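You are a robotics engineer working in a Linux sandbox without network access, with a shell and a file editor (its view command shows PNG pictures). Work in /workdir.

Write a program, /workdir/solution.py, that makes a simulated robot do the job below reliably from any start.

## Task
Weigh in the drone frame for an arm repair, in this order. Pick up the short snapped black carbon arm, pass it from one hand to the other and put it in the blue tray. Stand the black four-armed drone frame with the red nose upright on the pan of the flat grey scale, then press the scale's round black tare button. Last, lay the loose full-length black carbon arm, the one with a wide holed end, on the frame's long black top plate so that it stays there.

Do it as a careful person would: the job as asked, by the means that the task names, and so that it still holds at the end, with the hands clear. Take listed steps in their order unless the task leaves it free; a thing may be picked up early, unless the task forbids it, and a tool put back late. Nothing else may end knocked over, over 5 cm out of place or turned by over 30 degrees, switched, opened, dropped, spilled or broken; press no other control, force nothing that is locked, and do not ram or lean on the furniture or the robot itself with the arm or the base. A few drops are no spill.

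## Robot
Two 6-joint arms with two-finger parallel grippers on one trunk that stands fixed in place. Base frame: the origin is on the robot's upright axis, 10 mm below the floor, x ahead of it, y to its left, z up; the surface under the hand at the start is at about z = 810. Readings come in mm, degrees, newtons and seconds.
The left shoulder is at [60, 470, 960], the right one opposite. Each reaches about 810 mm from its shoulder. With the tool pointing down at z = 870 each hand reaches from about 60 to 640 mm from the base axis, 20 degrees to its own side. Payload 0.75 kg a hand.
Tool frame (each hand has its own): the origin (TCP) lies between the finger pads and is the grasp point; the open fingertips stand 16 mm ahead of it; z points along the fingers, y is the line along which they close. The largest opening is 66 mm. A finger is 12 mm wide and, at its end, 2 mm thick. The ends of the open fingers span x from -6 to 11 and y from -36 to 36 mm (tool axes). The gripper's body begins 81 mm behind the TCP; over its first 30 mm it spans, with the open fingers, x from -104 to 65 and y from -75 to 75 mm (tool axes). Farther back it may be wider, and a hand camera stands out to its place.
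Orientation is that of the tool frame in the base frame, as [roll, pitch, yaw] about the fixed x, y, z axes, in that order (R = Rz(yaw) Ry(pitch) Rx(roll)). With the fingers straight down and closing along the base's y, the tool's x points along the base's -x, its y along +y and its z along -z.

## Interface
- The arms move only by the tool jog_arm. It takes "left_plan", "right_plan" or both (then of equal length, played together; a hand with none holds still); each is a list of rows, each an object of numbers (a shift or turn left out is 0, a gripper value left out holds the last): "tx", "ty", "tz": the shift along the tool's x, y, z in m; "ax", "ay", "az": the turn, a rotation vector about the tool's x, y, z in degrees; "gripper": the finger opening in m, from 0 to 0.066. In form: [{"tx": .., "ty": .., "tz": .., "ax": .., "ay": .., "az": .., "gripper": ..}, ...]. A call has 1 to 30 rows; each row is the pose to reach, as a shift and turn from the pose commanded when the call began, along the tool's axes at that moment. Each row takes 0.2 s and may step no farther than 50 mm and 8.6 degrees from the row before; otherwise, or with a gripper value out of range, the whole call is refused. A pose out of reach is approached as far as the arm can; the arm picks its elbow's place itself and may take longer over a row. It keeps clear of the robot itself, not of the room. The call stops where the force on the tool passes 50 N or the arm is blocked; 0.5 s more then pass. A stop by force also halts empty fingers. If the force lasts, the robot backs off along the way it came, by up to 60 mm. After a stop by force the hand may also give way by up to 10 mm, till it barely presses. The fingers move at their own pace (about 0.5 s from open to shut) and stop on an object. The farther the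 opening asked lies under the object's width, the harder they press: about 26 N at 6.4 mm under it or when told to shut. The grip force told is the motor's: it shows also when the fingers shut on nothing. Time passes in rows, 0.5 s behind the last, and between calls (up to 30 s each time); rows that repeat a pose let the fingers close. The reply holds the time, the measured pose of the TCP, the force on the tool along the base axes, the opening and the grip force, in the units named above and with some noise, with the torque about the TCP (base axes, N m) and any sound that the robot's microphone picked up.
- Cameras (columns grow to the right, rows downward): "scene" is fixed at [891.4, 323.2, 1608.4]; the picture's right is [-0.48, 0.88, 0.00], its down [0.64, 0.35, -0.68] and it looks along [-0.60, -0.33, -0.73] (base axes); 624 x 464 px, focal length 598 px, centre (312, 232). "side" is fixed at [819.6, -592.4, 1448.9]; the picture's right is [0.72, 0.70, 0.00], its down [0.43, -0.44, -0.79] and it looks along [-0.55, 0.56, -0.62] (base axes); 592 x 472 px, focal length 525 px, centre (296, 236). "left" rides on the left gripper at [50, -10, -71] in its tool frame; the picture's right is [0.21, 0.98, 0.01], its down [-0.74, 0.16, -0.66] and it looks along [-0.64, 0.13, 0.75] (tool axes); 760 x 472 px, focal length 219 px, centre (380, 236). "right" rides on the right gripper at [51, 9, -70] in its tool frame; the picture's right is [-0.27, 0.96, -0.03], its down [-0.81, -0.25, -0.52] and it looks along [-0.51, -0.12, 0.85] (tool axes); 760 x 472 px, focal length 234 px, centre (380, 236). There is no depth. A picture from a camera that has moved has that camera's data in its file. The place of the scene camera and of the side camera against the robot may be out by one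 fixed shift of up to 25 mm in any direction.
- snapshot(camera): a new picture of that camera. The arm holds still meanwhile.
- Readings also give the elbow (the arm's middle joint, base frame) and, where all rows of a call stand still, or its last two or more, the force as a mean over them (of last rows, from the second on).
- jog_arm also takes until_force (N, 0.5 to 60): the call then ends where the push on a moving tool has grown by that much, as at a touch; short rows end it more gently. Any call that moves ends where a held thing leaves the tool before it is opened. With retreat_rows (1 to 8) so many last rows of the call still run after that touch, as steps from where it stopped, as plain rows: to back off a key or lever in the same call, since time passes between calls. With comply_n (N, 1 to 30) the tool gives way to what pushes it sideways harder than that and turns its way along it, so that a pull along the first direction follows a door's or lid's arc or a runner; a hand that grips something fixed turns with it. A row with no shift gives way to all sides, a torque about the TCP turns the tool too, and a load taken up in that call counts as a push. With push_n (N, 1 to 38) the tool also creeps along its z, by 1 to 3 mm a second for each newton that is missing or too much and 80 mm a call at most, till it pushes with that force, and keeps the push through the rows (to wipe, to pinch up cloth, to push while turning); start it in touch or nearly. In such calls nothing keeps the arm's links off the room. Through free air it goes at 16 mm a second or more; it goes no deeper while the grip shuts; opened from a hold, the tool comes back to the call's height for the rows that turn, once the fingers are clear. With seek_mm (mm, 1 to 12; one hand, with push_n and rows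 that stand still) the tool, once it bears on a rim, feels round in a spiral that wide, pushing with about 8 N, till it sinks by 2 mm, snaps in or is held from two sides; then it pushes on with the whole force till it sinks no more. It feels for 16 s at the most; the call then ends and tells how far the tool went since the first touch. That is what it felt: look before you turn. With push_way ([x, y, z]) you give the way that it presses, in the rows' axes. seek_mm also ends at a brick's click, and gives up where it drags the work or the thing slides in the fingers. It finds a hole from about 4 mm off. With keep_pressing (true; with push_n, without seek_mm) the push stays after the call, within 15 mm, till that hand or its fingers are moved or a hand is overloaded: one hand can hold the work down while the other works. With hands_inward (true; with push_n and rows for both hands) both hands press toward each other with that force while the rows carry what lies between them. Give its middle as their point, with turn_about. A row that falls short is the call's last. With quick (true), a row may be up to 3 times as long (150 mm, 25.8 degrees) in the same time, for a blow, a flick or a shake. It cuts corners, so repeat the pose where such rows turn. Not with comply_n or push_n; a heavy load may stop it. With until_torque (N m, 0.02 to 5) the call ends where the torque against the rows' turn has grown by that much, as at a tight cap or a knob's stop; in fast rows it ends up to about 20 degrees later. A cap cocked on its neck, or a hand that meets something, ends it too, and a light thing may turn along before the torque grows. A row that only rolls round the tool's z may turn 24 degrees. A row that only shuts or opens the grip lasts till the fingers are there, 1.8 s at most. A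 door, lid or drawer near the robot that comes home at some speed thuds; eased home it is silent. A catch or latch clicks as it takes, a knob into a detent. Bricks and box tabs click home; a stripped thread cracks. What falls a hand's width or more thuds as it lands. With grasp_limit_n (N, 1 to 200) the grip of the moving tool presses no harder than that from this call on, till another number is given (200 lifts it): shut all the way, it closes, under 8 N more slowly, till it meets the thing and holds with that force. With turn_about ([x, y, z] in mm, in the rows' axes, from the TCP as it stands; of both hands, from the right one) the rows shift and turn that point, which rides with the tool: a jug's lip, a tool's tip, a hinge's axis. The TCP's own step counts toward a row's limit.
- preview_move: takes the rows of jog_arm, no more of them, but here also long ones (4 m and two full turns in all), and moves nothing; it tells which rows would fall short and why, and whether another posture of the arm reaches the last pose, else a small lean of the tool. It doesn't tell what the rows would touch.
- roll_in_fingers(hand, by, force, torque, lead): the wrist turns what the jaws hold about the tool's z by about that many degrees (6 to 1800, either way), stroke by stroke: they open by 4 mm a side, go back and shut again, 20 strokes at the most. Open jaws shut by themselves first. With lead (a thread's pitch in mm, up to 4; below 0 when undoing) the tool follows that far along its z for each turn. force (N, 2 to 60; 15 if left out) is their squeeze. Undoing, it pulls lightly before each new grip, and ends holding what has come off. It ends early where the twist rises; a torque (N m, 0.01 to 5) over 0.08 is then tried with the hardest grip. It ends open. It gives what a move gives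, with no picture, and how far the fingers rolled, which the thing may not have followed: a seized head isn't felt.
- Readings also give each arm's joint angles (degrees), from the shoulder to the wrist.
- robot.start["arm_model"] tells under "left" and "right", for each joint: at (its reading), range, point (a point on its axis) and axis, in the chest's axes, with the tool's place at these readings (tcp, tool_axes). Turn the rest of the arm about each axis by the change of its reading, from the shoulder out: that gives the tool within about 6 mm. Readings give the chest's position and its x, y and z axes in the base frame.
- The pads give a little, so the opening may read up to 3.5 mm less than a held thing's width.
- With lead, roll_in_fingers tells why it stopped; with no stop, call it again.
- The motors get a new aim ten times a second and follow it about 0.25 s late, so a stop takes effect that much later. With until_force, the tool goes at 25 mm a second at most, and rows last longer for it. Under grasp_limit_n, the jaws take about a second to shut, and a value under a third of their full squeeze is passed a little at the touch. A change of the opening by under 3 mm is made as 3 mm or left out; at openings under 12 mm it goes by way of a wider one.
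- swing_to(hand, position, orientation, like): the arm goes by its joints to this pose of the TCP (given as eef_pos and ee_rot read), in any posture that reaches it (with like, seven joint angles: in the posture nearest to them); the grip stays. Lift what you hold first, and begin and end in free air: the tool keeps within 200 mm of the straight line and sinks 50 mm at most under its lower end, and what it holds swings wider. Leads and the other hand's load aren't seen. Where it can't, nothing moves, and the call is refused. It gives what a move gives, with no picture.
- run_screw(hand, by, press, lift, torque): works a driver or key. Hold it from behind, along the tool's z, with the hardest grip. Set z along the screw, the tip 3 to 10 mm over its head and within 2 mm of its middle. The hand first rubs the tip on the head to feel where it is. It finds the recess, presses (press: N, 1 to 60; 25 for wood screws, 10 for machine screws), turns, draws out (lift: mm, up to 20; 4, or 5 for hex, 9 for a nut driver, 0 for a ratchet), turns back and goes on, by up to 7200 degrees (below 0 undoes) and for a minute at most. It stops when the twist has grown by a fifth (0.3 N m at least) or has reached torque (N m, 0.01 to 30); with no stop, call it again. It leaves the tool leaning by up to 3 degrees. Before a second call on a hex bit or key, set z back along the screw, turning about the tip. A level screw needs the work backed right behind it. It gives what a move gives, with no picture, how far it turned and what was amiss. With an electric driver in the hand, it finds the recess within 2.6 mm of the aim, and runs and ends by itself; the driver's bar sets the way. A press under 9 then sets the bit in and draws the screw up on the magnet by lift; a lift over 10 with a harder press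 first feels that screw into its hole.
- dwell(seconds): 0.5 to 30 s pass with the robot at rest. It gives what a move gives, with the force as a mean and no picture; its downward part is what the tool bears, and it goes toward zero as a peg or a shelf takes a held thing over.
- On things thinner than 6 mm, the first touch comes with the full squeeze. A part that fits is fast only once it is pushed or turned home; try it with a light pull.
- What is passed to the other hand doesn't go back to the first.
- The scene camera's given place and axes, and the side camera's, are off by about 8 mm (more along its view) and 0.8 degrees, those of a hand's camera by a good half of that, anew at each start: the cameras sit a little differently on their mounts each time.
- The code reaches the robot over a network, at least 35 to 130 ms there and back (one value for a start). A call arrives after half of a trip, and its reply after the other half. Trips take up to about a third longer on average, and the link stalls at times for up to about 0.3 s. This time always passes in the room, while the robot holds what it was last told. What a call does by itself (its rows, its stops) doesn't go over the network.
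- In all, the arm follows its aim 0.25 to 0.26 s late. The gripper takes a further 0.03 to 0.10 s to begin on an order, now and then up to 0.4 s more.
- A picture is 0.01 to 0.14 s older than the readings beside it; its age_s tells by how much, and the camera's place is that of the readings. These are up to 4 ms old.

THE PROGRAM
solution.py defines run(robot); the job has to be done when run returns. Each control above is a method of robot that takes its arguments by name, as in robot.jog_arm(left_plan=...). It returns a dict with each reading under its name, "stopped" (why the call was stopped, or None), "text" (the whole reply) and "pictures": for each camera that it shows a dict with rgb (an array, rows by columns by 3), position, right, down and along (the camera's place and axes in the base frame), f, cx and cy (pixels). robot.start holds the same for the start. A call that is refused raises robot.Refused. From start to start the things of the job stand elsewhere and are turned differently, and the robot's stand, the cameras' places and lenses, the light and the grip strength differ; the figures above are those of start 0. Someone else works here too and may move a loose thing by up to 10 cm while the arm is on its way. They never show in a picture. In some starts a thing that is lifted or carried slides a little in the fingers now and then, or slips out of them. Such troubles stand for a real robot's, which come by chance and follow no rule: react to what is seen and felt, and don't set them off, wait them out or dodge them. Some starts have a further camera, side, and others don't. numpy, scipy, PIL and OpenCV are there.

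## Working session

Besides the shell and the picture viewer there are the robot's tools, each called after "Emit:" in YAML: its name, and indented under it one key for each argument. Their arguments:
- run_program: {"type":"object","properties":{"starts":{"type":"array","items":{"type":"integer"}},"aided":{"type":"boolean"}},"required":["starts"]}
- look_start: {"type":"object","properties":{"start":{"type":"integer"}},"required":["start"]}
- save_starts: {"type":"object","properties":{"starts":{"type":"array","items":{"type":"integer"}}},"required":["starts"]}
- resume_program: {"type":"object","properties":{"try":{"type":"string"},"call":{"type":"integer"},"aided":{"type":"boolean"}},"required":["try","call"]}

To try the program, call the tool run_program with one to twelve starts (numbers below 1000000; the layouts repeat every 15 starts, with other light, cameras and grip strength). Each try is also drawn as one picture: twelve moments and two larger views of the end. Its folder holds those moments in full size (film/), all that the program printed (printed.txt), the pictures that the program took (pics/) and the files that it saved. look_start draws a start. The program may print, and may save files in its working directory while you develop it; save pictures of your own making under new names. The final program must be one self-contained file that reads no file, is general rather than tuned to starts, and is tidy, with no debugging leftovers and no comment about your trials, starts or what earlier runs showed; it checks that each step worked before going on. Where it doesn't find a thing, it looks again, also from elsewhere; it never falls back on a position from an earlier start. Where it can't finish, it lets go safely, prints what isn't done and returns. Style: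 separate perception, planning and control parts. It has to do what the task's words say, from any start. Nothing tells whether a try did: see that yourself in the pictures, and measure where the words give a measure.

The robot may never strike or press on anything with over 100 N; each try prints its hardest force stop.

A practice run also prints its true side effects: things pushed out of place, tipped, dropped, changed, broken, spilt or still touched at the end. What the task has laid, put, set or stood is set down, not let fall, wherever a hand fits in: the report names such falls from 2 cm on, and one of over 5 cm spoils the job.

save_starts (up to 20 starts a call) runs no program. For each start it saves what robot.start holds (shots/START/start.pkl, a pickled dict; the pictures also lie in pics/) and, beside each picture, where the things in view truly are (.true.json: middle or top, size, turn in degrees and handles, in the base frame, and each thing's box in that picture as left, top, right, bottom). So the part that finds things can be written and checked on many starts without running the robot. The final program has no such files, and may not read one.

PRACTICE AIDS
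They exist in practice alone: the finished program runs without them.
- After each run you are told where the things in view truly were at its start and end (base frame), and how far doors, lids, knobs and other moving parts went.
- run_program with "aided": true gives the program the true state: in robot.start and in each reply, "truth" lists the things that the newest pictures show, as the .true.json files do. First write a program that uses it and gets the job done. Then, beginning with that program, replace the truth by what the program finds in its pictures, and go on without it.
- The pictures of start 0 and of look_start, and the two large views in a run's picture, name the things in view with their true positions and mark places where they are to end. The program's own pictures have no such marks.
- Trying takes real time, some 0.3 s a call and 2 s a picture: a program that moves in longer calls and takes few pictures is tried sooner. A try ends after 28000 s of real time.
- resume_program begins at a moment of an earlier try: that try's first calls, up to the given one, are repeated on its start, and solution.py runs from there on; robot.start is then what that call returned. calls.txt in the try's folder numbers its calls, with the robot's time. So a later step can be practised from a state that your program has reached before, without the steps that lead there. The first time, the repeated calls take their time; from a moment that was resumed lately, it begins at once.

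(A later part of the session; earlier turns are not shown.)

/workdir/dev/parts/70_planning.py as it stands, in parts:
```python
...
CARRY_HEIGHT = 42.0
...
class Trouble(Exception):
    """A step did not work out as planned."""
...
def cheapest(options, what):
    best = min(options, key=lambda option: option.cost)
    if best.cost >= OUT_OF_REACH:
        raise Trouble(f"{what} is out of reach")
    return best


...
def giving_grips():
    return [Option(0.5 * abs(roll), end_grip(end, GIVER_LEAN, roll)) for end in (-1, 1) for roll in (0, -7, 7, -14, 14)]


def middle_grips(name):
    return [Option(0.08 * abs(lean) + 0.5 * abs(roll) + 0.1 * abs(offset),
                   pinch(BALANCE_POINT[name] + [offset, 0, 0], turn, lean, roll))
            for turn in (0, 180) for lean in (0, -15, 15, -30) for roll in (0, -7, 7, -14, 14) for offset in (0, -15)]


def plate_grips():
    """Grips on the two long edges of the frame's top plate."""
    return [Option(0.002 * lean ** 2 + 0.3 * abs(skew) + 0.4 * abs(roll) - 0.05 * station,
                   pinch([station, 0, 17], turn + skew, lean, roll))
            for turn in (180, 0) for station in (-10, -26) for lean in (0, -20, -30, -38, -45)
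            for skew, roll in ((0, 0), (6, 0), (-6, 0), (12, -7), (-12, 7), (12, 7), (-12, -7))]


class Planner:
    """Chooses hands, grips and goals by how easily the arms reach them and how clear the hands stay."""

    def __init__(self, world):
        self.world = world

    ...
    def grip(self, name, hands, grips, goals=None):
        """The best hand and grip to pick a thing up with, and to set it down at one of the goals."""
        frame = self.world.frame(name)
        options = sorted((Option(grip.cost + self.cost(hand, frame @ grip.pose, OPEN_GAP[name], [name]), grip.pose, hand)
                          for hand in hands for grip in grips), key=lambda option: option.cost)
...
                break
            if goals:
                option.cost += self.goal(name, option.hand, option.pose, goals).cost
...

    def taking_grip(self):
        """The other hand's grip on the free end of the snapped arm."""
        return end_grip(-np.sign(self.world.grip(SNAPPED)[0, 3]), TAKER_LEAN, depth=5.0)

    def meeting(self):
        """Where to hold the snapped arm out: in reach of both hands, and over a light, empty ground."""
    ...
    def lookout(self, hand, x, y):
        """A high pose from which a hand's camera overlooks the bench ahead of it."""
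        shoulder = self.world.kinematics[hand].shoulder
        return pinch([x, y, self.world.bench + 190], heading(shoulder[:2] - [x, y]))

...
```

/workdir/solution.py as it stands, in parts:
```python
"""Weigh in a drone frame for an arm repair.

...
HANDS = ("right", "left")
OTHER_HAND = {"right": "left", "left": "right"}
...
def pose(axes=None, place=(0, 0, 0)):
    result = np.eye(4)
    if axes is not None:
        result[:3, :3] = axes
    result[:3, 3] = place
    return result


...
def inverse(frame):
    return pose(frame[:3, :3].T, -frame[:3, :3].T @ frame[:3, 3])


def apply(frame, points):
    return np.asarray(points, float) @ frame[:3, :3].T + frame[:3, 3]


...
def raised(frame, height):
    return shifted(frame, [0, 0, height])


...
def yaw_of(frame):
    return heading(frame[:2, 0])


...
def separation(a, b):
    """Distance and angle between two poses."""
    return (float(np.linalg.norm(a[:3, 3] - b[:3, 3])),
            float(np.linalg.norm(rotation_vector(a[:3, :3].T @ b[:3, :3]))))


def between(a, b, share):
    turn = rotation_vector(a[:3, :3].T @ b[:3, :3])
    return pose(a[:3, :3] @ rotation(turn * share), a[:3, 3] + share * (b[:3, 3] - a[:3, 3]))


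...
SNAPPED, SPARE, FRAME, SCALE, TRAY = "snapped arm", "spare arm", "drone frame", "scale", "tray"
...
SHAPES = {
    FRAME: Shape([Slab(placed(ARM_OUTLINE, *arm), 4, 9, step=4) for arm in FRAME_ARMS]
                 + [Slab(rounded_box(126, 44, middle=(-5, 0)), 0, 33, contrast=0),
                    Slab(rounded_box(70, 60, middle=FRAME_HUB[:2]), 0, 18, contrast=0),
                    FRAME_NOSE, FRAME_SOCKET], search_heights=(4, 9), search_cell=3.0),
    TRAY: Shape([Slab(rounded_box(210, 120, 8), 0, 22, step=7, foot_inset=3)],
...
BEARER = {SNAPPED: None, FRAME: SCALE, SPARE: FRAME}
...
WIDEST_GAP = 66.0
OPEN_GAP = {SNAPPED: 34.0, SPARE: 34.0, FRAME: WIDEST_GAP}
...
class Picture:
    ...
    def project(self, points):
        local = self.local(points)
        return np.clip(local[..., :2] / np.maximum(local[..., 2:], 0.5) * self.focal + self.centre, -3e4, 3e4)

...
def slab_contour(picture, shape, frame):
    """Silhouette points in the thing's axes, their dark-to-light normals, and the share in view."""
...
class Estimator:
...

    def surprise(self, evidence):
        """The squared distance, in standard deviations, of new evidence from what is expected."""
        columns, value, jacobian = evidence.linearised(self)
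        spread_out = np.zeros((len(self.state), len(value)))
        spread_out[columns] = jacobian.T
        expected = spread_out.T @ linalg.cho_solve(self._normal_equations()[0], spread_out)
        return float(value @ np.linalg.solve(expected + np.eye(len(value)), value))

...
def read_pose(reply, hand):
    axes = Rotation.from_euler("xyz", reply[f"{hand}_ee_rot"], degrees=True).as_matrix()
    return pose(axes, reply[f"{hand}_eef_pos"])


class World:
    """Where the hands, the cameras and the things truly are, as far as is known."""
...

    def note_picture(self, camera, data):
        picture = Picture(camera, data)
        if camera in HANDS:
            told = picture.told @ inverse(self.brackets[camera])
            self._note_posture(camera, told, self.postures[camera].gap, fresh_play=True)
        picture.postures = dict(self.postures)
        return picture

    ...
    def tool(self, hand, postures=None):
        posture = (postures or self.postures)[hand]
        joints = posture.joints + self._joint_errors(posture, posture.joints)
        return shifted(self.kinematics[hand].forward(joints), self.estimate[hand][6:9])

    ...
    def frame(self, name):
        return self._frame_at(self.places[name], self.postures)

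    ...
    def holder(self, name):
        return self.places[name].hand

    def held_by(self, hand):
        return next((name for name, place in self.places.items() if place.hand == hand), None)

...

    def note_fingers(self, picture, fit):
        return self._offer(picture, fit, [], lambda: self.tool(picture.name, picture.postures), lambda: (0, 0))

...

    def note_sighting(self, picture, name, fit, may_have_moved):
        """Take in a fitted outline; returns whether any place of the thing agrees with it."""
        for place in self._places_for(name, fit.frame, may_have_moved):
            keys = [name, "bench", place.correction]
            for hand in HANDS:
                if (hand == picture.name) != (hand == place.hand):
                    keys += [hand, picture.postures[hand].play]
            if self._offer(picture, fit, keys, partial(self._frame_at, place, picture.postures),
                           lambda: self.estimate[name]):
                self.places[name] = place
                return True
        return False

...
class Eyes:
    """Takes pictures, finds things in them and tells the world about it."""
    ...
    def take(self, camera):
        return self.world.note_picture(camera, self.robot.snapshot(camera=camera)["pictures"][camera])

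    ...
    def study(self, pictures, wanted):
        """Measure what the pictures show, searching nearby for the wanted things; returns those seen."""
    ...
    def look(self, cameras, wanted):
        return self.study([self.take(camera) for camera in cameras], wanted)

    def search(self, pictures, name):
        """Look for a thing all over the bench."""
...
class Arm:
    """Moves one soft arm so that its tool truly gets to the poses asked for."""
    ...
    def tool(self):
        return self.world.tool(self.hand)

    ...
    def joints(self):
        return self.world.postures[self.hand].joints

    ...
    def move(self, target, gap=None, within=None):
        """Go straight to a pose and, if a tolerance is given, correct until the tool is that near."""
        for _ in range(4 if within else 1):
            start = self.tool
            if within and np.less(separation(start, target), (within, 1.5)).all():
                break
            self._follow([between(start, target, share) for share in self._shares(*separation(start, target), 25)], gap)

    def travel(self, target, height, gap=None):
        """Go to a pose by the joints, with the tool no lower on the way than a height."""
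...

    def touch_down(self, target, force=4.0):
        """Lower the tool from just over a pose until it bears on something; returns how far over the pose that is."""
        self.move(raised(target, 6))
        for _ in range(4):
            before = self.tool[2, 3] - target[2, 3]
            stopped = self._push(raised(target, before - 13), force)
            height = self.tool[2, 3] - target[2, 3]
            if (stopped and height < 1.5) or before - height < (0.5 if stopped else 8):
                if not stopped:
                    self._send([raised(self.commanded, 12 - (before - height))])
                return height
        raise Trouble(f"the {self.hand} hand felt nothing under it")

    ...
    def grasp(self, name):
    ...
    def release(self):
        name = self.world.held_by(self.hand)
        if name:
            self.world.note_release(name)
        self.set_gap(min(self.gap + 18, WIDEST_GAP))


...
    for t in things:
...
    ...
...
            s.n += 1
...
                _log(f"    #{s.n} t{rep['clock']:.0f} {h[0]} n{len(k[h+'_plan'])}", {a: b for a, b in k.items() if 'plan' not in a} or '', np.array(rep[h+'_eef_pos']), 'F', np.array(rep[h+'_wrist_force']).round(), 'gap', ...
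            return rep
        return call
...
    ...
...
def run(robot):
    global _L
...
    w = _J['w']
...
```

```bash
cd /workdir/dev; python3 - <<'E'
p='/workdir/dev/parts/70_planning.py'; s=open(p).read()
a=s.index('        shortlist = ['); b=s.index('    def taking_grip')
s=s[:a]+'''        weighed = []
        for option in options:
            if any(other.cost <= option.cost for other in weighed):
                break
            if goals:
                option.cost += self.goal(name, option.hand, option.pose, goals).cost
            weighed.append(option)
        return cheapest(weighed, f"the {name}")

'''+s[b:]
open(p,'w').write(s)
E
cat > parts/90_job.py <<'E'
# ======================================================================
# The job
# ======================================================================

ATTEMPTS = 6


class Job:
    """The steps of the task. Each can be begun again from whatever state a mishap has left."""

    def __init__(self, robot):
        self.robot = robot
        self.world = World(robot.start)
        self.eyes = Eyes(robot, self.world)
        self.planner = Planner(self.world)
        self.arms = {hand: Arm(robot, self.world, hand) for hand in HANDS}
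        self.taker = None

    # ---- getting about ----

    def go(self, hand, target, gap=None):
        """Travel with an empty hand, with the other one out of the way."""
        self.park(OTHER_HAND[hand])
        self.arms[hand].travel(target, self.world.bench + 110, gap)

    def park(self, hand):
        rest = self.planner.rest(hand)
        if not self.world.held_by(hand) and separation(self.arms[hand].tool, rest)[0] > 70:
            self.arms[hand].travel(rest, self.world.bench + 110)

    def carry(self, name, goal, clearance=CARRY_HEIGHT):
        """Bring a held thing over a pose, just clear of what lies between."""
        arm = self.arms[self.world.holder(name)]
        target = raised(goal, max(0.0, self.world.bench + clearance - goal[2, 3])) @ self.world.grip(name)
        arm.travel(target, target[2, 3])

    # ---- finding things ----

    def survey(self):
        pictures = {camera: self.world.note_picture(camera, data)
                    for camera, data in self.robot.start["pictures"].items()}
        fixed = [pictures[camera] for camera in self.eyes.fixed]
        for name in SHAPES:
            self.eyes.search(fixed, name)
        self.eyes.study(fixed + [pictures[hand] for hand in HANDS], SHAPES)
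        for hand in HANDS:
            self.park(hand)
        self.eyes.look(HANDS, SHAPES)
        for name in SHAPES:
            if name not in self.world.places:
                self.find(name)

    def find(self, name):
        """Find a thing that is not where it was thought to be, from one viewpoint after another."""
        def found_by(cameras):
            pictures = [self.eyes.take(camera) for camera in cameras]
            return name in self.eyes.study(pictures, SHAPES) or self.eyes.search(pictures, name)

        for hand in HANDS:
            self.park(hand)
        if found_by(self.eyes.fixed):
            return
        for x, y in itertools.product((260, 400), (-60, 60, -300, 300)):
            hand = "left" if y > 0 else "right"
            if not any(map(self.world.held_by, HANDS)):
                self.go(hand, self.planner.lookout(hand, x, y), WIDEST_GAP)
                if found_by([hand]):
                    return
        raise Trouble(f"the {name} is nowhere to be seen")

    # ---- picking up and setting down ----

    def pick(self, name, hands, grips, goals=None):
        """Approach a thing in stages, looking at each, and plan anew if it has been moved."""
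        for _ in range(ATTEMPTS):
            grip = self.planner.grip(name, hands, grips, goals and goals())
            if self._approach(name, grip):
                break
        else:
            raise Trouble(f"the {name} does not stay in sight")
        arm = self.arms[grip.hand]
        target = self.world.frame(name) @ grip.pose
        arm.move(raised(target, 13), within=2.0)
        if name == FRAME:
            arm.move(target, within=2.5)
        else:
            arm.touch_down(target)
        arm.grasp(name)
        arm.move(raised(arm.tool, 25))
        self.eyes.look([grip.hand], [name])

    def _approach(self, name, grip):
        planned = self.world.frame(name)
        for distance in (110, 45):
            view = self.world.frame(name) @ grip.pose @ pose(place=[0, 0, -distance])
            if distance > 100:
                self.go(grip.hand, view, OPEN_GAP[name])
            else:
                self.arms[grip.hand].move(view)
            if name not in self.eyes.look([grip.hand], [name]):
                self.eyes.false_leads[name].append(self.world.frame(name))
                self.find(name)
                return False
            if np.greater(separation(planned, self.world.frame(name)), (15, 10)).any():
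                return False
        return True

    def set_down(self, name, goals, clearance=CARRY_HEIGHT):
        """Carry a held thing to the best of its goals, check both again, and lower it until it rests."""
        hand = self.world.holder(name)
        arm = self.arms[hand]
        self.park(OTHER_HAND[hand])
        goal = cheapest([self.planner.goal(name, hand, self.world.grip(name), goals())], f"the place for the {name}")
        for _ in range(ATTEMPTS):
            self.carry(name, goal.pose, clearance)
            self.eyes.look([*self.eyes.fixed, hand], [name, BEARER[name] or TRAY])
            planned = goal
            goal = min(goals(), key=lambda option: sum(separation(option.pose, planned.pose)))
            if np.less(separation(goal.pose, planned.pose), (12, 8)).all():
                break
            goal = cheapest([self.planner.goal(name, hand, self.world.grip(name), goals())], f"the place for the {name}")
        target = goal.pose @ self.world.grip(name)
        arm.move(raised(target, 13), within=2.5)
        arm.touch_down(target)
        arm.release()
        arm.move(raised(arm.tool, 45))

    # ---- the steps ----

    def hand_over(self):
        giver = self.arms[self.world.holder(SNAPPED)]
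        taker = self.arms[OTHER_HAND[giver.hand]]
        self.carry(SNAPPED, self.planner.meeting())
        self.eyes.look([giver.hand], [SNAPPED])

        def target(distance):
            return self.world.frame(SNAPPED) @ self.planner.taking_grip() @ pose(place=[0, 0, -distance])

        self.go(taker.hand, target(90), OPEN_GAP[SNAPPED])
        self.eyes.look([taker.hand], [SNAPPED])
        taker.move(target(30))
        if SNAPPED not in self.eyes.look([giver.hand, taker.hand], [SNAPPED]):
            raise Trouble("the snapped arm cannot be made out between the hands")
        taker.move(target(0), within=2.0)
        taker.grasp(SNAPPED)
        self.taker = taker.hand
        giver.release()
        giver.move(giver.tool @ pose(place=[0, 0, -70]))

    def put_snapped_arm_in_tray(self):
        if not self.taker:
            if not self.world.holder(SNAPPED):
                giver = "right" if self.world.frame(SNAPPED)[1, 3] < self.world.frame(TRAY)[1, 3] else "left"
                self.pick(SNAPPED, [giver], giving_grips())
            self.hand_over()
        elif not self.world.holder(SNAPPED):
            self.pick(SNAPPED, [self.taker], middle_grips(SNAPPED), self.planner.tray_goals)
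        self.set_down(SNAPPED, self.planner.tray_goals)

    def stand_frame_on_scale(self):
        if not self.world.holder(FRAME):
            self.pick(FRAME, HANDS, plate_grips(), self.planner.pan_goals)
        self.set_down(FRAME, self.planner.pan_goals)

    def press_tare_button(self):
        press = self.planner.press()
        arm = self.arms[press.hand]
        self.go(press.hand, raised(press.pose, 80), 0.0)
        self.eyes.look([press.hand], [SCALE, FRAME])
        grip = inverse(self.world.frame(SCALE)) @ self.planner.press().pose
        arm.move(raised(self.world.frame(SCALE) @ grip, 35))
        self.eyes.look([press.hand], [SCALE])
        target = self.world.frame(SCALE) @ grip
        arm.move(raised(target, 13), within=1.5)
        arm.touch_down(target, 8.0)
        arm.move(raised(target, 80))
        self.eyes.look([press.hand], [SCALE])

    def lay_spare_arm_on_frame(self):
        if not self.world.holder(SPARE):
            self.pick(SPARE, HANDS, middle_grips(SPARE), self.planner.plate_goals)
        self.set_down(SPARE, self.planner.plate_goals, 85)


def run(robot):
    job = Job(robot)
    job.survey()
    for step in (job.put_snapped_arm_in_tray, job.stand_frame_on_scale, job.press_tare_button, job.lay_spare_arm_on_frame):
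        step()
    for hand in HANDS:
        job.park(hand)
    job.eyes.look(job.eyes.fixed, SHAPES)
E
cat > debug.py <<'E'


# ---------------- development only ----------------
import sys as _sys, pickle as _pickle, traceback as _tb, os as _os
np.set_printoptions(precision=1, suppress=True, linewidth=220)
_L = None; _J = {}; _TRUTH = {}; _PICS = []
def _log(*a): print(*a, file=_L, flush=True)
def _truth(things):
    for t in things:
        k = {'snapped carbon arm': (SNAPPED, 0), 'spare carbon arm': (SPARE, 0), 'drone frame': (FRAME, 90), 'bench scale': (SCALE, 90), 'parts tray': (TRAY, 0)}.get(t['name'])
        if k and 'centre' in t: _TRUTH[k[0]] = (np.r_[t['centre'][:2], t['foot_top_z']], t['yaw'] + k[1], t.get('tilt'))
class _Robot:
    def __init__(s, r): s.r = r; s.start = r.start; s.Refused = r.Refused; s.n = 0; _truth(r.start.get('truth', []))
    def __getattr__(s, name):
        def call(**k):
            s.n += 1
            rep = getattr(s.r, name)(**k); _truth(rep.get('truth', []))
            if name == 'jog_arm':
                h = 'left' if 'left_plan' in k else 'right'
                snd = [l for l in rep['text'].split('\n') if 'sound' in l.lower() or 'heard' in l.lower() or 'short' in l.lower()]
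                _log(f"    #{s.n} t{rep['clock']:.0f} {h[0]} n{len(k[h+'_plan'])}", {a: b for a, b in k.items() if 'plan' not in a} or '', np.array(rep[h+'_eef_pos']), 'F', np.array(rep[h+'_wrist_force']).round(), 'gap', rep['right_finger_gap'], rep['left_finger_gap'], (rep['stopped'] or '')[:110], *snd)
            return rep
        return call
def _p(T): return f'({T[0,3]:.1f},{T[1,3]:.1f},{T[2,3]-_J["w"].bench:.1f} y{yaw_of(T):.0f} t{np.degrees(np.arcsin(T[2,0])):.0f},{np.degrees(np.arcsin(T[2,1])):.0f})'
def _wrap(cls, name, before=None, after=None):
    f = getattr(cls, name)
    def g(s, *a, **k):
        if before: before(s, *a, **k)
        r = f(s, *a, **k)
        if after: after(s, r, *a, **k)
        return r
    setattr(cls, name, g)
_SUR = []
_wrap(World, '__init__', after=lambda s, r, *a: _J.update(w=s))
_wrap(Estimator, 'surprise', after=lambda s, r, e: _SUR.append(round(r)))
def _np(s, pic, cam, data): pic.raw = data['rgb']; pic.n = _J['r'].n; pic.notes = []; pic.marks = []; _PICS.append(pic)
_wrap(World, 'note_picture', after=_np)
def _ns0(s, pic, name, fit, m): _J['old'] = s.places.get(name); _SUR.clear()
def _ns(s, ok, pic, name, fit, m):
    pic.notes.append(f"{name[:2]}{'' if ok else '!'}{'*' if s.places.get(name) is not _J['old'] else ''} {fit.support:.2f}/{fit.shown:.1f}/{','.join(map(str,_SUR))}")
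    pic.marks.append((ok, pic.project(apply(fit.frame, slab_contour(pic, SHAPES[name], fit.frame)[0]))))
_wrap(World, 'note_sighting', before=_ns0, after=_ns)
_wrap(World, 'note_fingers', after=lambda s, ok, pic, fit: pic.notes.append(f"fi{'' if ok else '!'} {fit.support:.2f}/{_SUR[-1]}"))
def _st(s, seen, pics, wanted):
    for pic in pics:
        _log(f'    #{pic.n} PIC {pic.name}:', ' '.join(pic.notes))
        im = pic.raw.copy()
        for ok, px in pic.marks:
            for u in px.round().astype(int): cv2.circle(im, tuple(u), 1, (0, 255, 0) if ok else (255, 0, 0), -1)
        cv2.drawContours(im, cv2.findContours(pic.hidden, cv2.RETR_LIST, cv2.CHAIN_APPROX_NONE)[0], -1, (0, 120, 255), 1)
        cv2.putText(im, f'{pic.n} {pic.name}', (5, 20), 0, 0.7, (255, 0, 255), 2)
        cv2.imwrite(f'ov_{pic.n:03d}_{pic.name}.jpg', im[..., ::-1])
    if len(wanted) < 5:
        for n in wanted:
            if n in s.world.places: _log('     ', n, 'seen' if n in seen else 'NOT SEEN', _p(s.world.frame(n)), s.world.estimate[s.world.places[n].correction] if s.world.holder(n) else '', 'true', *_TRUTH.get(n, ''))
_wrap(Eyes, 'study', after=_st)
def _fo(s, r, path, gap=None): _log('        miss', s.tool[:3, 3] - path[-1][:3, 3], f'{separation(s.tool, path[-1])[1]:.1f}deg q', s.joints.round(), 'lagerr', s.lag_error)
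_wrap(Arm, '_follow', after=_fo)
_wrap(Arm, 'touch_down', after=lambda s, r, t, *a, **k: _log('  TOUCH miss', s.tool[:3, 3] - t[:3, 3]))
_wrap(Arm, 'grasp', after=lambda s, r, n: _log('  GRASP', n, s.gap))
for _n in [n for n in vars(Job) if callable(getattr(Job, n)) and n not in ('__init__', 'park', 'go')]:
    _wrap(Job, _n, before=lambda s, *a, _n=_n, **k: _log(_n.upper(), *[x for x in a if isinstance(x, str)]))
_wrap(Planner, 'grip', after=lambda s, o, n, *a: _log('  plan', n, o.hand, f'cost {o.cost:.1f}', _p(s.world.frame(n) @ o.pose)))
_ti = Trouble.__init__
def _tinit(s, *a): _ti(s, *a); _log('TROUBLE', *a)
Trouble.__init__ = _tinit
_run = run
def run(robot):
    global _L
    _L = open('log.txt', 'w'); _J['r'] = _Robot(robot); _PICS.clear(); _TRUTH.clear()
    try: _run(_J['r'])
    except Exception: _log(_tb.format_exc()); print('CRASH', _tb.format_exc()[-400:])
    w = _J['w']
    _log('END bench', round(w.bench, 1), 'arms', w.estimate['right'], w.estimate['left'], 'sizes', *[w.estimate[n] for n in SHAPES])
    for n in w.places: _log('  ', n, _p(w.frame(n)), *_TRUTH.get(n, ''))
E
cat > build.sh <<'E'
#!/bin/bash
cd /workdir/dev
if [ "$1" = final ]; then cat parts/*.py > ../solution.py; else cat parts/*.py debug.py $2 > ../solution.py; fi
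python3 -m py_compile ../solution.py && wc -l ../solution.py
E
chmod +x build.sh; ./build.sh; python3 t7.py 10 11
```

```text
1547 ../solution.py
10 sn r c 0.1 l 30 r  0 t 180 meet 420,-30,-90 tray 0.0 | dr l c 6.5 l-38 r  0 t 180 y  22 | b l c 5.7 l  0 r  0 t  60 | sp r c 6.9 l-30 r  0 t 180 y  67 1
```

Emit:
run_program:
  starts: [0]
  aided: true

```text
start 0: the program ran to its end; ended at 168 s after 100 calls; force stops 0; side effects: none; picture: runs/006_start0/film.png
truly, at the start (base frame, mm): snapped carbon arm middle [350.0, -341.0, 812.0], turned -14.0 degrees; parts tray top [435.0, 277.0, 812.0], turned 164.0 degrees; drone frame middle [657.0, -129.0, 827.0], turned -94.0 degrees; bench scale pan top [440.0, -76.0, 828.0], turned -103.0 degrees; bench scale tare button middle [326.0, -107.0, 829.0], slid to -0.0 (shut 0.0, open 2.0); spare carbon arm middle [417.0, -196.0, 812.0], turned -4.0 degrees; carbon top plate middle [645.0, -128.0, 841.0], turned -94.0 degrees; bench scale middle [422.0, -72.0, 819.0], turned -103.0 degrees; parts tray middle [435.0, 277.0, 821.0], turned 164.0 degrees; drone battery socket middle [588.0, -128.0, 839.0], turned -94.0 degrees; battery checker middle [487.0, -383.0, 823.0], turned -150.0 degrees; rear left drone arm middle [625.0, -70.0, 816.0], turned 124.0 degrees; crosswise carbon strip end middle [653.0, 194.0, 810.0], turned to 0.0 degrees (shut -100.0, open 100.0); rear right drone arm middle [618.0, -183.0, 816.0], turned -132.0 degrees; crosswise carbon strip middle [643.0, 268.0, 810.0], turned -82.0 degrees; middle plate with press nuts middle [666.0, -129.0, 821.0], turned -94.0 degrees
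truly, at the end (base frame, mm): snapped carbon arm middle [405.0, 281.0, 816.0], turned 164.0 degrees; parts tray top [433.0, 269.0, 812.0], turned 164.0 degrees; drone frame middle [436.0, -80.0, 845.0], turned -102.0 degrees; bench scale pan top [440.0, -76.0, 828.0], turned -103.0 degrees; bench scale tare button middle [326.0, -107.0, 829.0], slid to -0.0 (shut 0.0, open 2.0); spare carbon arm middle [424.0, -83.0, 863.0], turned 78.0 degrees; carbon top plate middle [424.0, -78.0, 859.0], turned -102.0 degrees; parts tray middle [433.0, 269.0, 821.0], turned 164.0 degrees; battery checker middle [487.0, -383.0, 823.0], turned -150.0 degrees; rear right drone arm middle [389.0, -128.0, 834.0], turned -140.0 degrees; front right drone arm middle [476.0, -147.0, 834.0], turned -64.0 degrees; drone battery socket middle [368.0, -70.0, 857.0], turned -102.0 degrees; middle plate with press nuts middle [445.0, -82.0, 839.0], turned -102.0 degrees; carbon nose plate middle [490.0, -92.0, 866.0], turned -102.0 degrees; bench scale middle [422.0, -72.0, 819.0], turned -103.0 degrees; red camera guards middle [495.0, -93.0, 847.0], turned -102.0 degrees
truly, parts that move: bench scale tare button slides from 0 (shut) to 2 (open) mm: -0 at the start, -0 to 2 on the way, -0 at the end; crosswise carbon strip end turns from -100 (shut) to 100 (open) degrees: 0 at the start, 0 to 0 on the way, 0 at the end; woven carbon strip end turns from -100 (shut) to 100 (open) degrees: -0 at the start, -0 to -0 on the way, -0 at the end; flight camera turns from 5 (shut) to 50 (open) degrees: 35 at the start, 35 to 35 on the way, 35 at the end
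```

View /workdir/runs/006_start0/film.png

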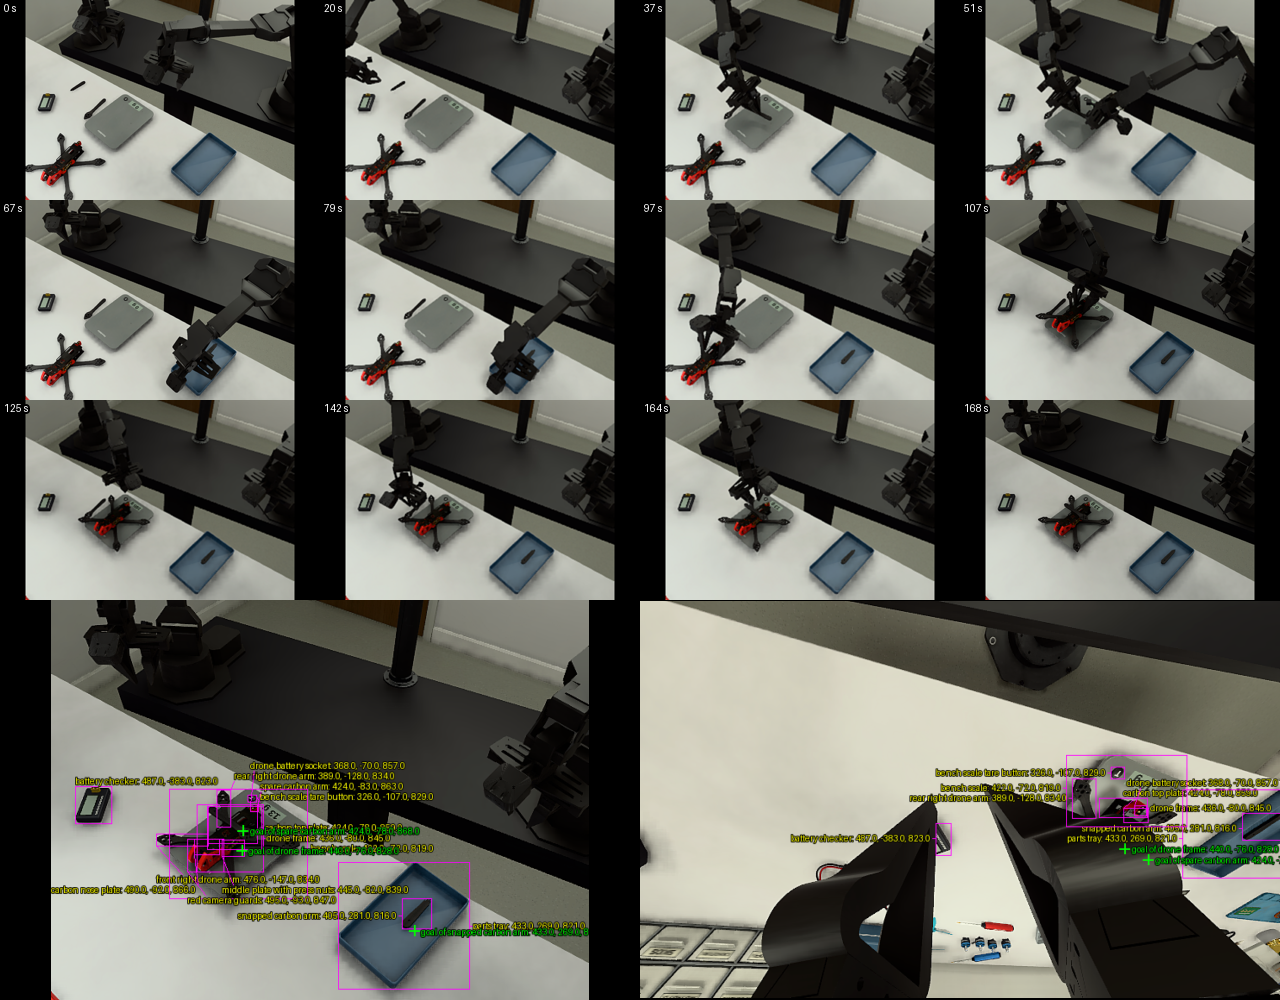

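```bash
cd /workdir/runs/006_start0; sed -n '1,/STAND_FRAME/p' log.txt | cut -c1-170
```

```text
SURVEY
    #0 PIC scene: dr* 0.98/0.9/1 sc* 0.94/1.0/1 sn* 0.98/1.0/0 dr 0.99/0.9/0 tr 0.97/1.0/1 sc 0.94/1.0/0 sp 0.99/1.0/0 sn 0.98/1.0/0
    #0 PIC side: tr* 0.99/1.0/0 sp* 0.98/1.0/0 dr 0.98/0.9/2 tr 0.99/1.0/0 sc 0.90/1.0/10 sp 0.98/1.0/0 sn 0.96/1.0/1
    #0 PIC right: fi 0.77/6 dr 0.98/0.8/4 tr 0.95/0.6/4 sc 0.97/0.7/13 sp 0.98/1.0/3 sn 0.98/1.0/3
    #0 PIC left: fi 0.78/2 tr 0.97/0.6/1 sc 0.98/0.6/11 sp 0.99/0.8/8
    #1 t12 r n12  [ 303.4 -368.1 1020. ] F [12.  7.  5.] gap 66.0 66.0 
        miss [ 0.7 -0.8  5.3] 1.5deg q [ 26. -16. 115.  -4.  83.   0.] lagerr [-0.5 -1.  -0.1  0.4 -0.3 -0.7]
    #2 t15 l n13  [ 300.9  372.4 1019.9] F [12. -6.  3.] gap 66.0 66.0 
        miss [-0.4  1.   6.1] 1.4deg q [ 22. -19. 118.   0.  80.  -1.] lagerr [-0.7 -1.2 -0.2  0.7  0.1 -0.9]
    #3 PIC right: fi 0.77/0 dr 0.98/0.8/3 sn 0.95/1.0/6
    #4 PIC left: fi 0.72/1 tr 0.92/0.8/10
PUT_SNAPPED_ARM_IN_TRAY
PICK snapped arm
  plan snapped arm right cost 0.0 (379.1,-356.5,16.6 y167 t30,0)
_APPROACH snapped arm
    #5 t20 r n12  [ 430.3 -360.7  918. ] F [-20.  -4.  -2.] gap 34.1 66.0 
        miss [-0.7  3.5 -2.4] 0.7deg q [ 12.  31.  78.   8. 102.  23.] lagerr [-0.1 -0.4 -0.4  0.7 -0.1 -0.2]
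    #6 PIC right: fi 0.75/1 sp 0.98/1.0/6 sn 0.93/1.0/2
      snapped arm seen (350.7,-349.4,-0.3 y-13 t-0,0)  true [ 350. -341.  810.  815.] -14.0 0
    #7 t22 r n7  [ 397.6 -356.5  865.2] F [18.  4. -4.] gap 34.1 66.0 
        miss [-1.1  0.9 -1.5] 0.5deg q [14. 30. 92.  8. 90. 22.] lagerr [ 0.1 -0.1 -0.5  0.7  0.1 -0.2]
    #8 PIC right: sp 0.98/0.9/7 sn 0.92/1.0/0
      snapped arm seen (350.8,-349.4,-0.3 y-13 t-0,0)  true [ 350. -341.  810.  815.] -14.0 0
    #9 t24 r n4  [ 377.  -353.5  841. ] F [18.  4. -6.] gap 34.1 66.0 
        miss [ 0.3 -0.6  0.3] 0.2deg q [15. 29. 98.  9. 83. 21.] lagerr [-0.  -0.3 -0.4  0.7  0.  -0.4]
    #10 t25 r n4  [ 376.9 -352.   835. ] F [5. 0. 6.] gap 34.1 66.0 
        miss [0.2 0.9 1.3] 0.5deg q [15. 30. 99.  9. 82. 21.] lagerr [ 0.1 -0.6 -0.2  0.7 -0.2 -0.4]
    #11 t27 r n5 {'until_force': 4.0} [ 376.5 -352.   827.2] F [1. 0. 2.] gap 34.1 66.0 stopped in row 5 (right hand): the force on the tool changed by as much as was ask
  TOUCH miss [-0.1  0.8 -0.6]
    #12 t29 r n7  [ 376.4 -352.   827.3] F [-0.  0.  0.] gap 10.8 66.0 
  GRASP snapped arm 10.8
    #13 t31 r n5  [ 379.5 -352.2  856.9] F [-4. -1. -9.] gap 10.8 66.0 
        miss [2.7 0.  4.9] 0.8deg q [15. 27. 97.  9. 85. 21.] lagerr [ 0.1 -1.1 -0.7  0.5  0.2 -0.7]
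    #14 PIC right: sp 0.97/1.0/5 sn 0.96/0.6/1
      snapped arm seen (355.0,-349.3,30.6 y-14 t-3,-1) [-1.8 -0.1 -0.8  0.6  3.2  1.6] true [ 353. -340.  839.  845.] -14.0 1
HAND_OVER
CARRY snapped arm
    #15 t32 r n4  [ 380.3 -352.6  874.1] F [-4. -0. -8.] gap 10.8 66.0 
        miss [ 0.6 -0.3 -0.3] 0.3deg q [15. 26. 97.  9. 88. 22.] lagerr [ 0.1 -1.  -0.9  0.4  0.2 -0.4]
    #16 t37 r n19  [420.2 -83.  867.4] F [-13. -13.   1.] gap 10.8 66.0 
        miss [ 2.1 -2.5  3.2] 0.7deg q [ 41.  32.  84.  21.  52. 114.] lagerr [-0.  -1.5 -0.7 -0.4  0.1 -0. ]
    #17 PIC right: dr 0.97/0.3/1 sc 0.85/0.6/3 sn 0.96/0.6/1
      snapped arm seen (422.1,-63.3,51.0 y-90 t-0,0) [-2.  -0.  -1.4  0.8  3.6  1.6] true [423. -55. 856. 867.] -90.0 4
    #18 t42 l n21  [410.2 113.3 956.9] F [-12.  10.  -0.] gap 10.8 34.1 
    #19 t44 l n8  [424.9  32.7 936.1] F [-14.  13.  -0.] gap 10.8 34.1 
        miss [-1.5 -4.6 -3.7] 0.5deg q [ 41.  28.  83.  39.  47. 109.] lagerr [-0.2 -0.3 -1.   0.3  0.3 -0.2]
    #20 PIC left: fi 0.74/0 dr 0.83/0.6/7 sc 0.98/0.7/8 sn 0.95/0.7/8
      snapped arm seen (423.5,-61.9,47.7 y-90 t1,1) [-1.6 -0.4  1.6  0.3  2.3  1.2] true [423. -54. 856. 867.] -90.0 4
    #21 t46 l n6  [420.6  -4.3 890. ] F [-14.  15.   2.] gap 10.8 34.1 
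        miss [-1.1 -0.6  1.3] 0.4deg q [ 44.  36.  79.  43.  42. 106.] lagerr [-0.  -0.3 -1.5 -0.5  0.8  0.7]
    #22 PIC right: dr 0.98/0.3/1 sc 0.83/0.5/2 sn 0.96/0.6/2
    #23 PIC left: dr 0.99/0.5/4 sc 0.96/0.6/10 sn 0.95/0.7/6
      snapped arm seen (423.4,-61.2,46.7 y-90 t-2,2) [-3.5 -0.9  3.7 -0.6  5.   1. ] true [423. -54. 856. 867.] -90.0 4
    #24 t49 l n5  [420.7 -24.7 867.2] F [-13.  15.   3.] gap 10.8 34.1 
        miss [-0.5 -1.3  0.2] 0.5deg q [ 46.  40.  75.  39.  40. 111.] lagerr [ 0.  -0.3 -1.3  0.2  0.4  0.1]
    #25 t51 l n7  [421.6 -24.8 866.8] F [-16.  17.   0.] gap 10.8 13.7 
  GRASP snapped arm 13.7
    #26 t53 r n5  [421.4 -82.1 867.8] F [-11.  -9.   1.] gap 28.8 13.7 
    #27 t55 r n8  [ 420.7 -115.5  928.1] F [14. 12. -2.] gap 28.8 13.7 
        miss [-0.2 -1.3 -2.1] 0.4deg q [ 38.  23.  86.  20.  59. 115.] lagerr [-0.2 -1.3 -0.7 -0.4  0.3 -0.1]
SET_DOWN snapped arm
    #28 t60 r n21  [ 304.2 -363.4 1014.8] F [12.  6.  3.] gap 28.8 13.7 
    #29 t61 r n2  [ 304.1 -365.2 1015.2] F [14.  5.  2.] gap 28.8 13.7 
        miss [ 0.8 -0.1  0. ] 0.7deg q [ 26. -15. 115.  -4.  83.   2.] lagerr [-0.6 -1.5 -0.4  0.1 -0.2 -0.3]
CARRY snapped arm
    #30 t66 l n21  [439.8 241.7 861.4] F [-23.  10.   0.] gap 28.8 13.7 
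    #31 t67 l n5  [438.9 272.4 860.3] F [-23.  10.   1.] gap 28.8 13.7 
        miss [ 1.6 -1.1 -2.7] 0.6deg q [ 25.  50.  59.   6. 111.   9.] lagerr [-0.   0.7 -2.5  0.5  1.  -0.1]
    #32 PIC scene: dr 0.98/0.9/0 tr 0.96/0.3/2 sc 0.94/1.0/2 sp 0.99/1.0/1
    #33 PIC side: dr 0.98/0.9/1 tr 0.99/0.6/3 sc 0.90/1.0/9 sp 0.98/1.0/1 sn 0.81/0.5/1
    #34 PIC left: tr 0.97/0.5/6 sn 0.88/0.7/25
      snapped arm seen (409.9,276.8,43.8 y164 t3,5) [ 0.1  0.8 -2.8  4.   2.5  2.6] true [408. 282. 851. 863.] 164.0 5
      tray seen (438.1,271.9,-0.5 y164 t-0,-0)  true [435. 277. 810. 832.] 164.0 0
    #35 t70 l n5  [434.7 274.8 830.8] F [ 7. -2.  5.] gap 28.8 13.7 
        miss [-3.3  0.  -1.9] 0.3deg q [ 27.  50.  64.   2. 104.  12.] lagerr [ 0.1  0.3 -1.2  0.7  0.2 -0.3]
    #36 t72 l n4  [440.6 275.4 834.5] F [-23.  10.   2.] gap 28.8 13.7 
        miss [2.6 0.6 1.8] 0.3deg q [ 27.  50.  62.   1. 105.  12.] lagerr [-0.   0.4 -1.9  0.4  0.6 -0.4]
    #37 t73 l n4  [435.6 274.3 830.3] F [ 24. -11.  -5.] gap 28.8 13.7 
        miss [-2.5 -0.5 -2.4] 0.5deg q [ 27.  50.  63.   2. 105.  12.] lagerr [ 0.1  0.6 -1.6  0.6  0.6 -0.2]
    #38 t74 l n4  [440.9 274.1 834.9] F [-4.  0. -7.] gap 28.8 13.7 
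        miss [ 2.9 -0.7  2.2] 0.4deg q [ 27.  50.  61.   2. 105.  12.] lagerr [ 0.   0.7 -2.5  0.7  1.  -0.2]
    #39 t76 l n4  [436.6 275.7 827.2] F [ 8. -2.  7.] gap 28.8 13.7 
        miss [-1.5  0.9  1.5] 0.1deg q [ 27.  50.  63.   1. 104.  12.] lagerr [ 0.   0.2 -1.8  0.6  0.9 -0.2]
    #40 t77 l n6 {'until_force': 4.0} [437.7 275.2 826.8] F [ 3. -1.  0.] gap 28.8 13.7 stopped in row 3 (left hand): the force on the tool changed by as much as was aske
  TOUCH miss [-0.4  0.4  7.1]
    #41 t79 l n5  [437.3 276.  827.5] F [-6.  3.  2.] gap 28.8 31.4 
    #42 t80 l n6  [440.2 274.5 876.9] F [ 3. -1. -7.] gap 28.8 31.7 
        miss [ 3.4 -1.6  4.6] 0.7deg q [ 27.  47.  60.   1. 110.  12.] lagerr [ 0.   0.2 -3.   0.6  1.4 -0. ]
STAND_FRAME_ON_SCALE
```

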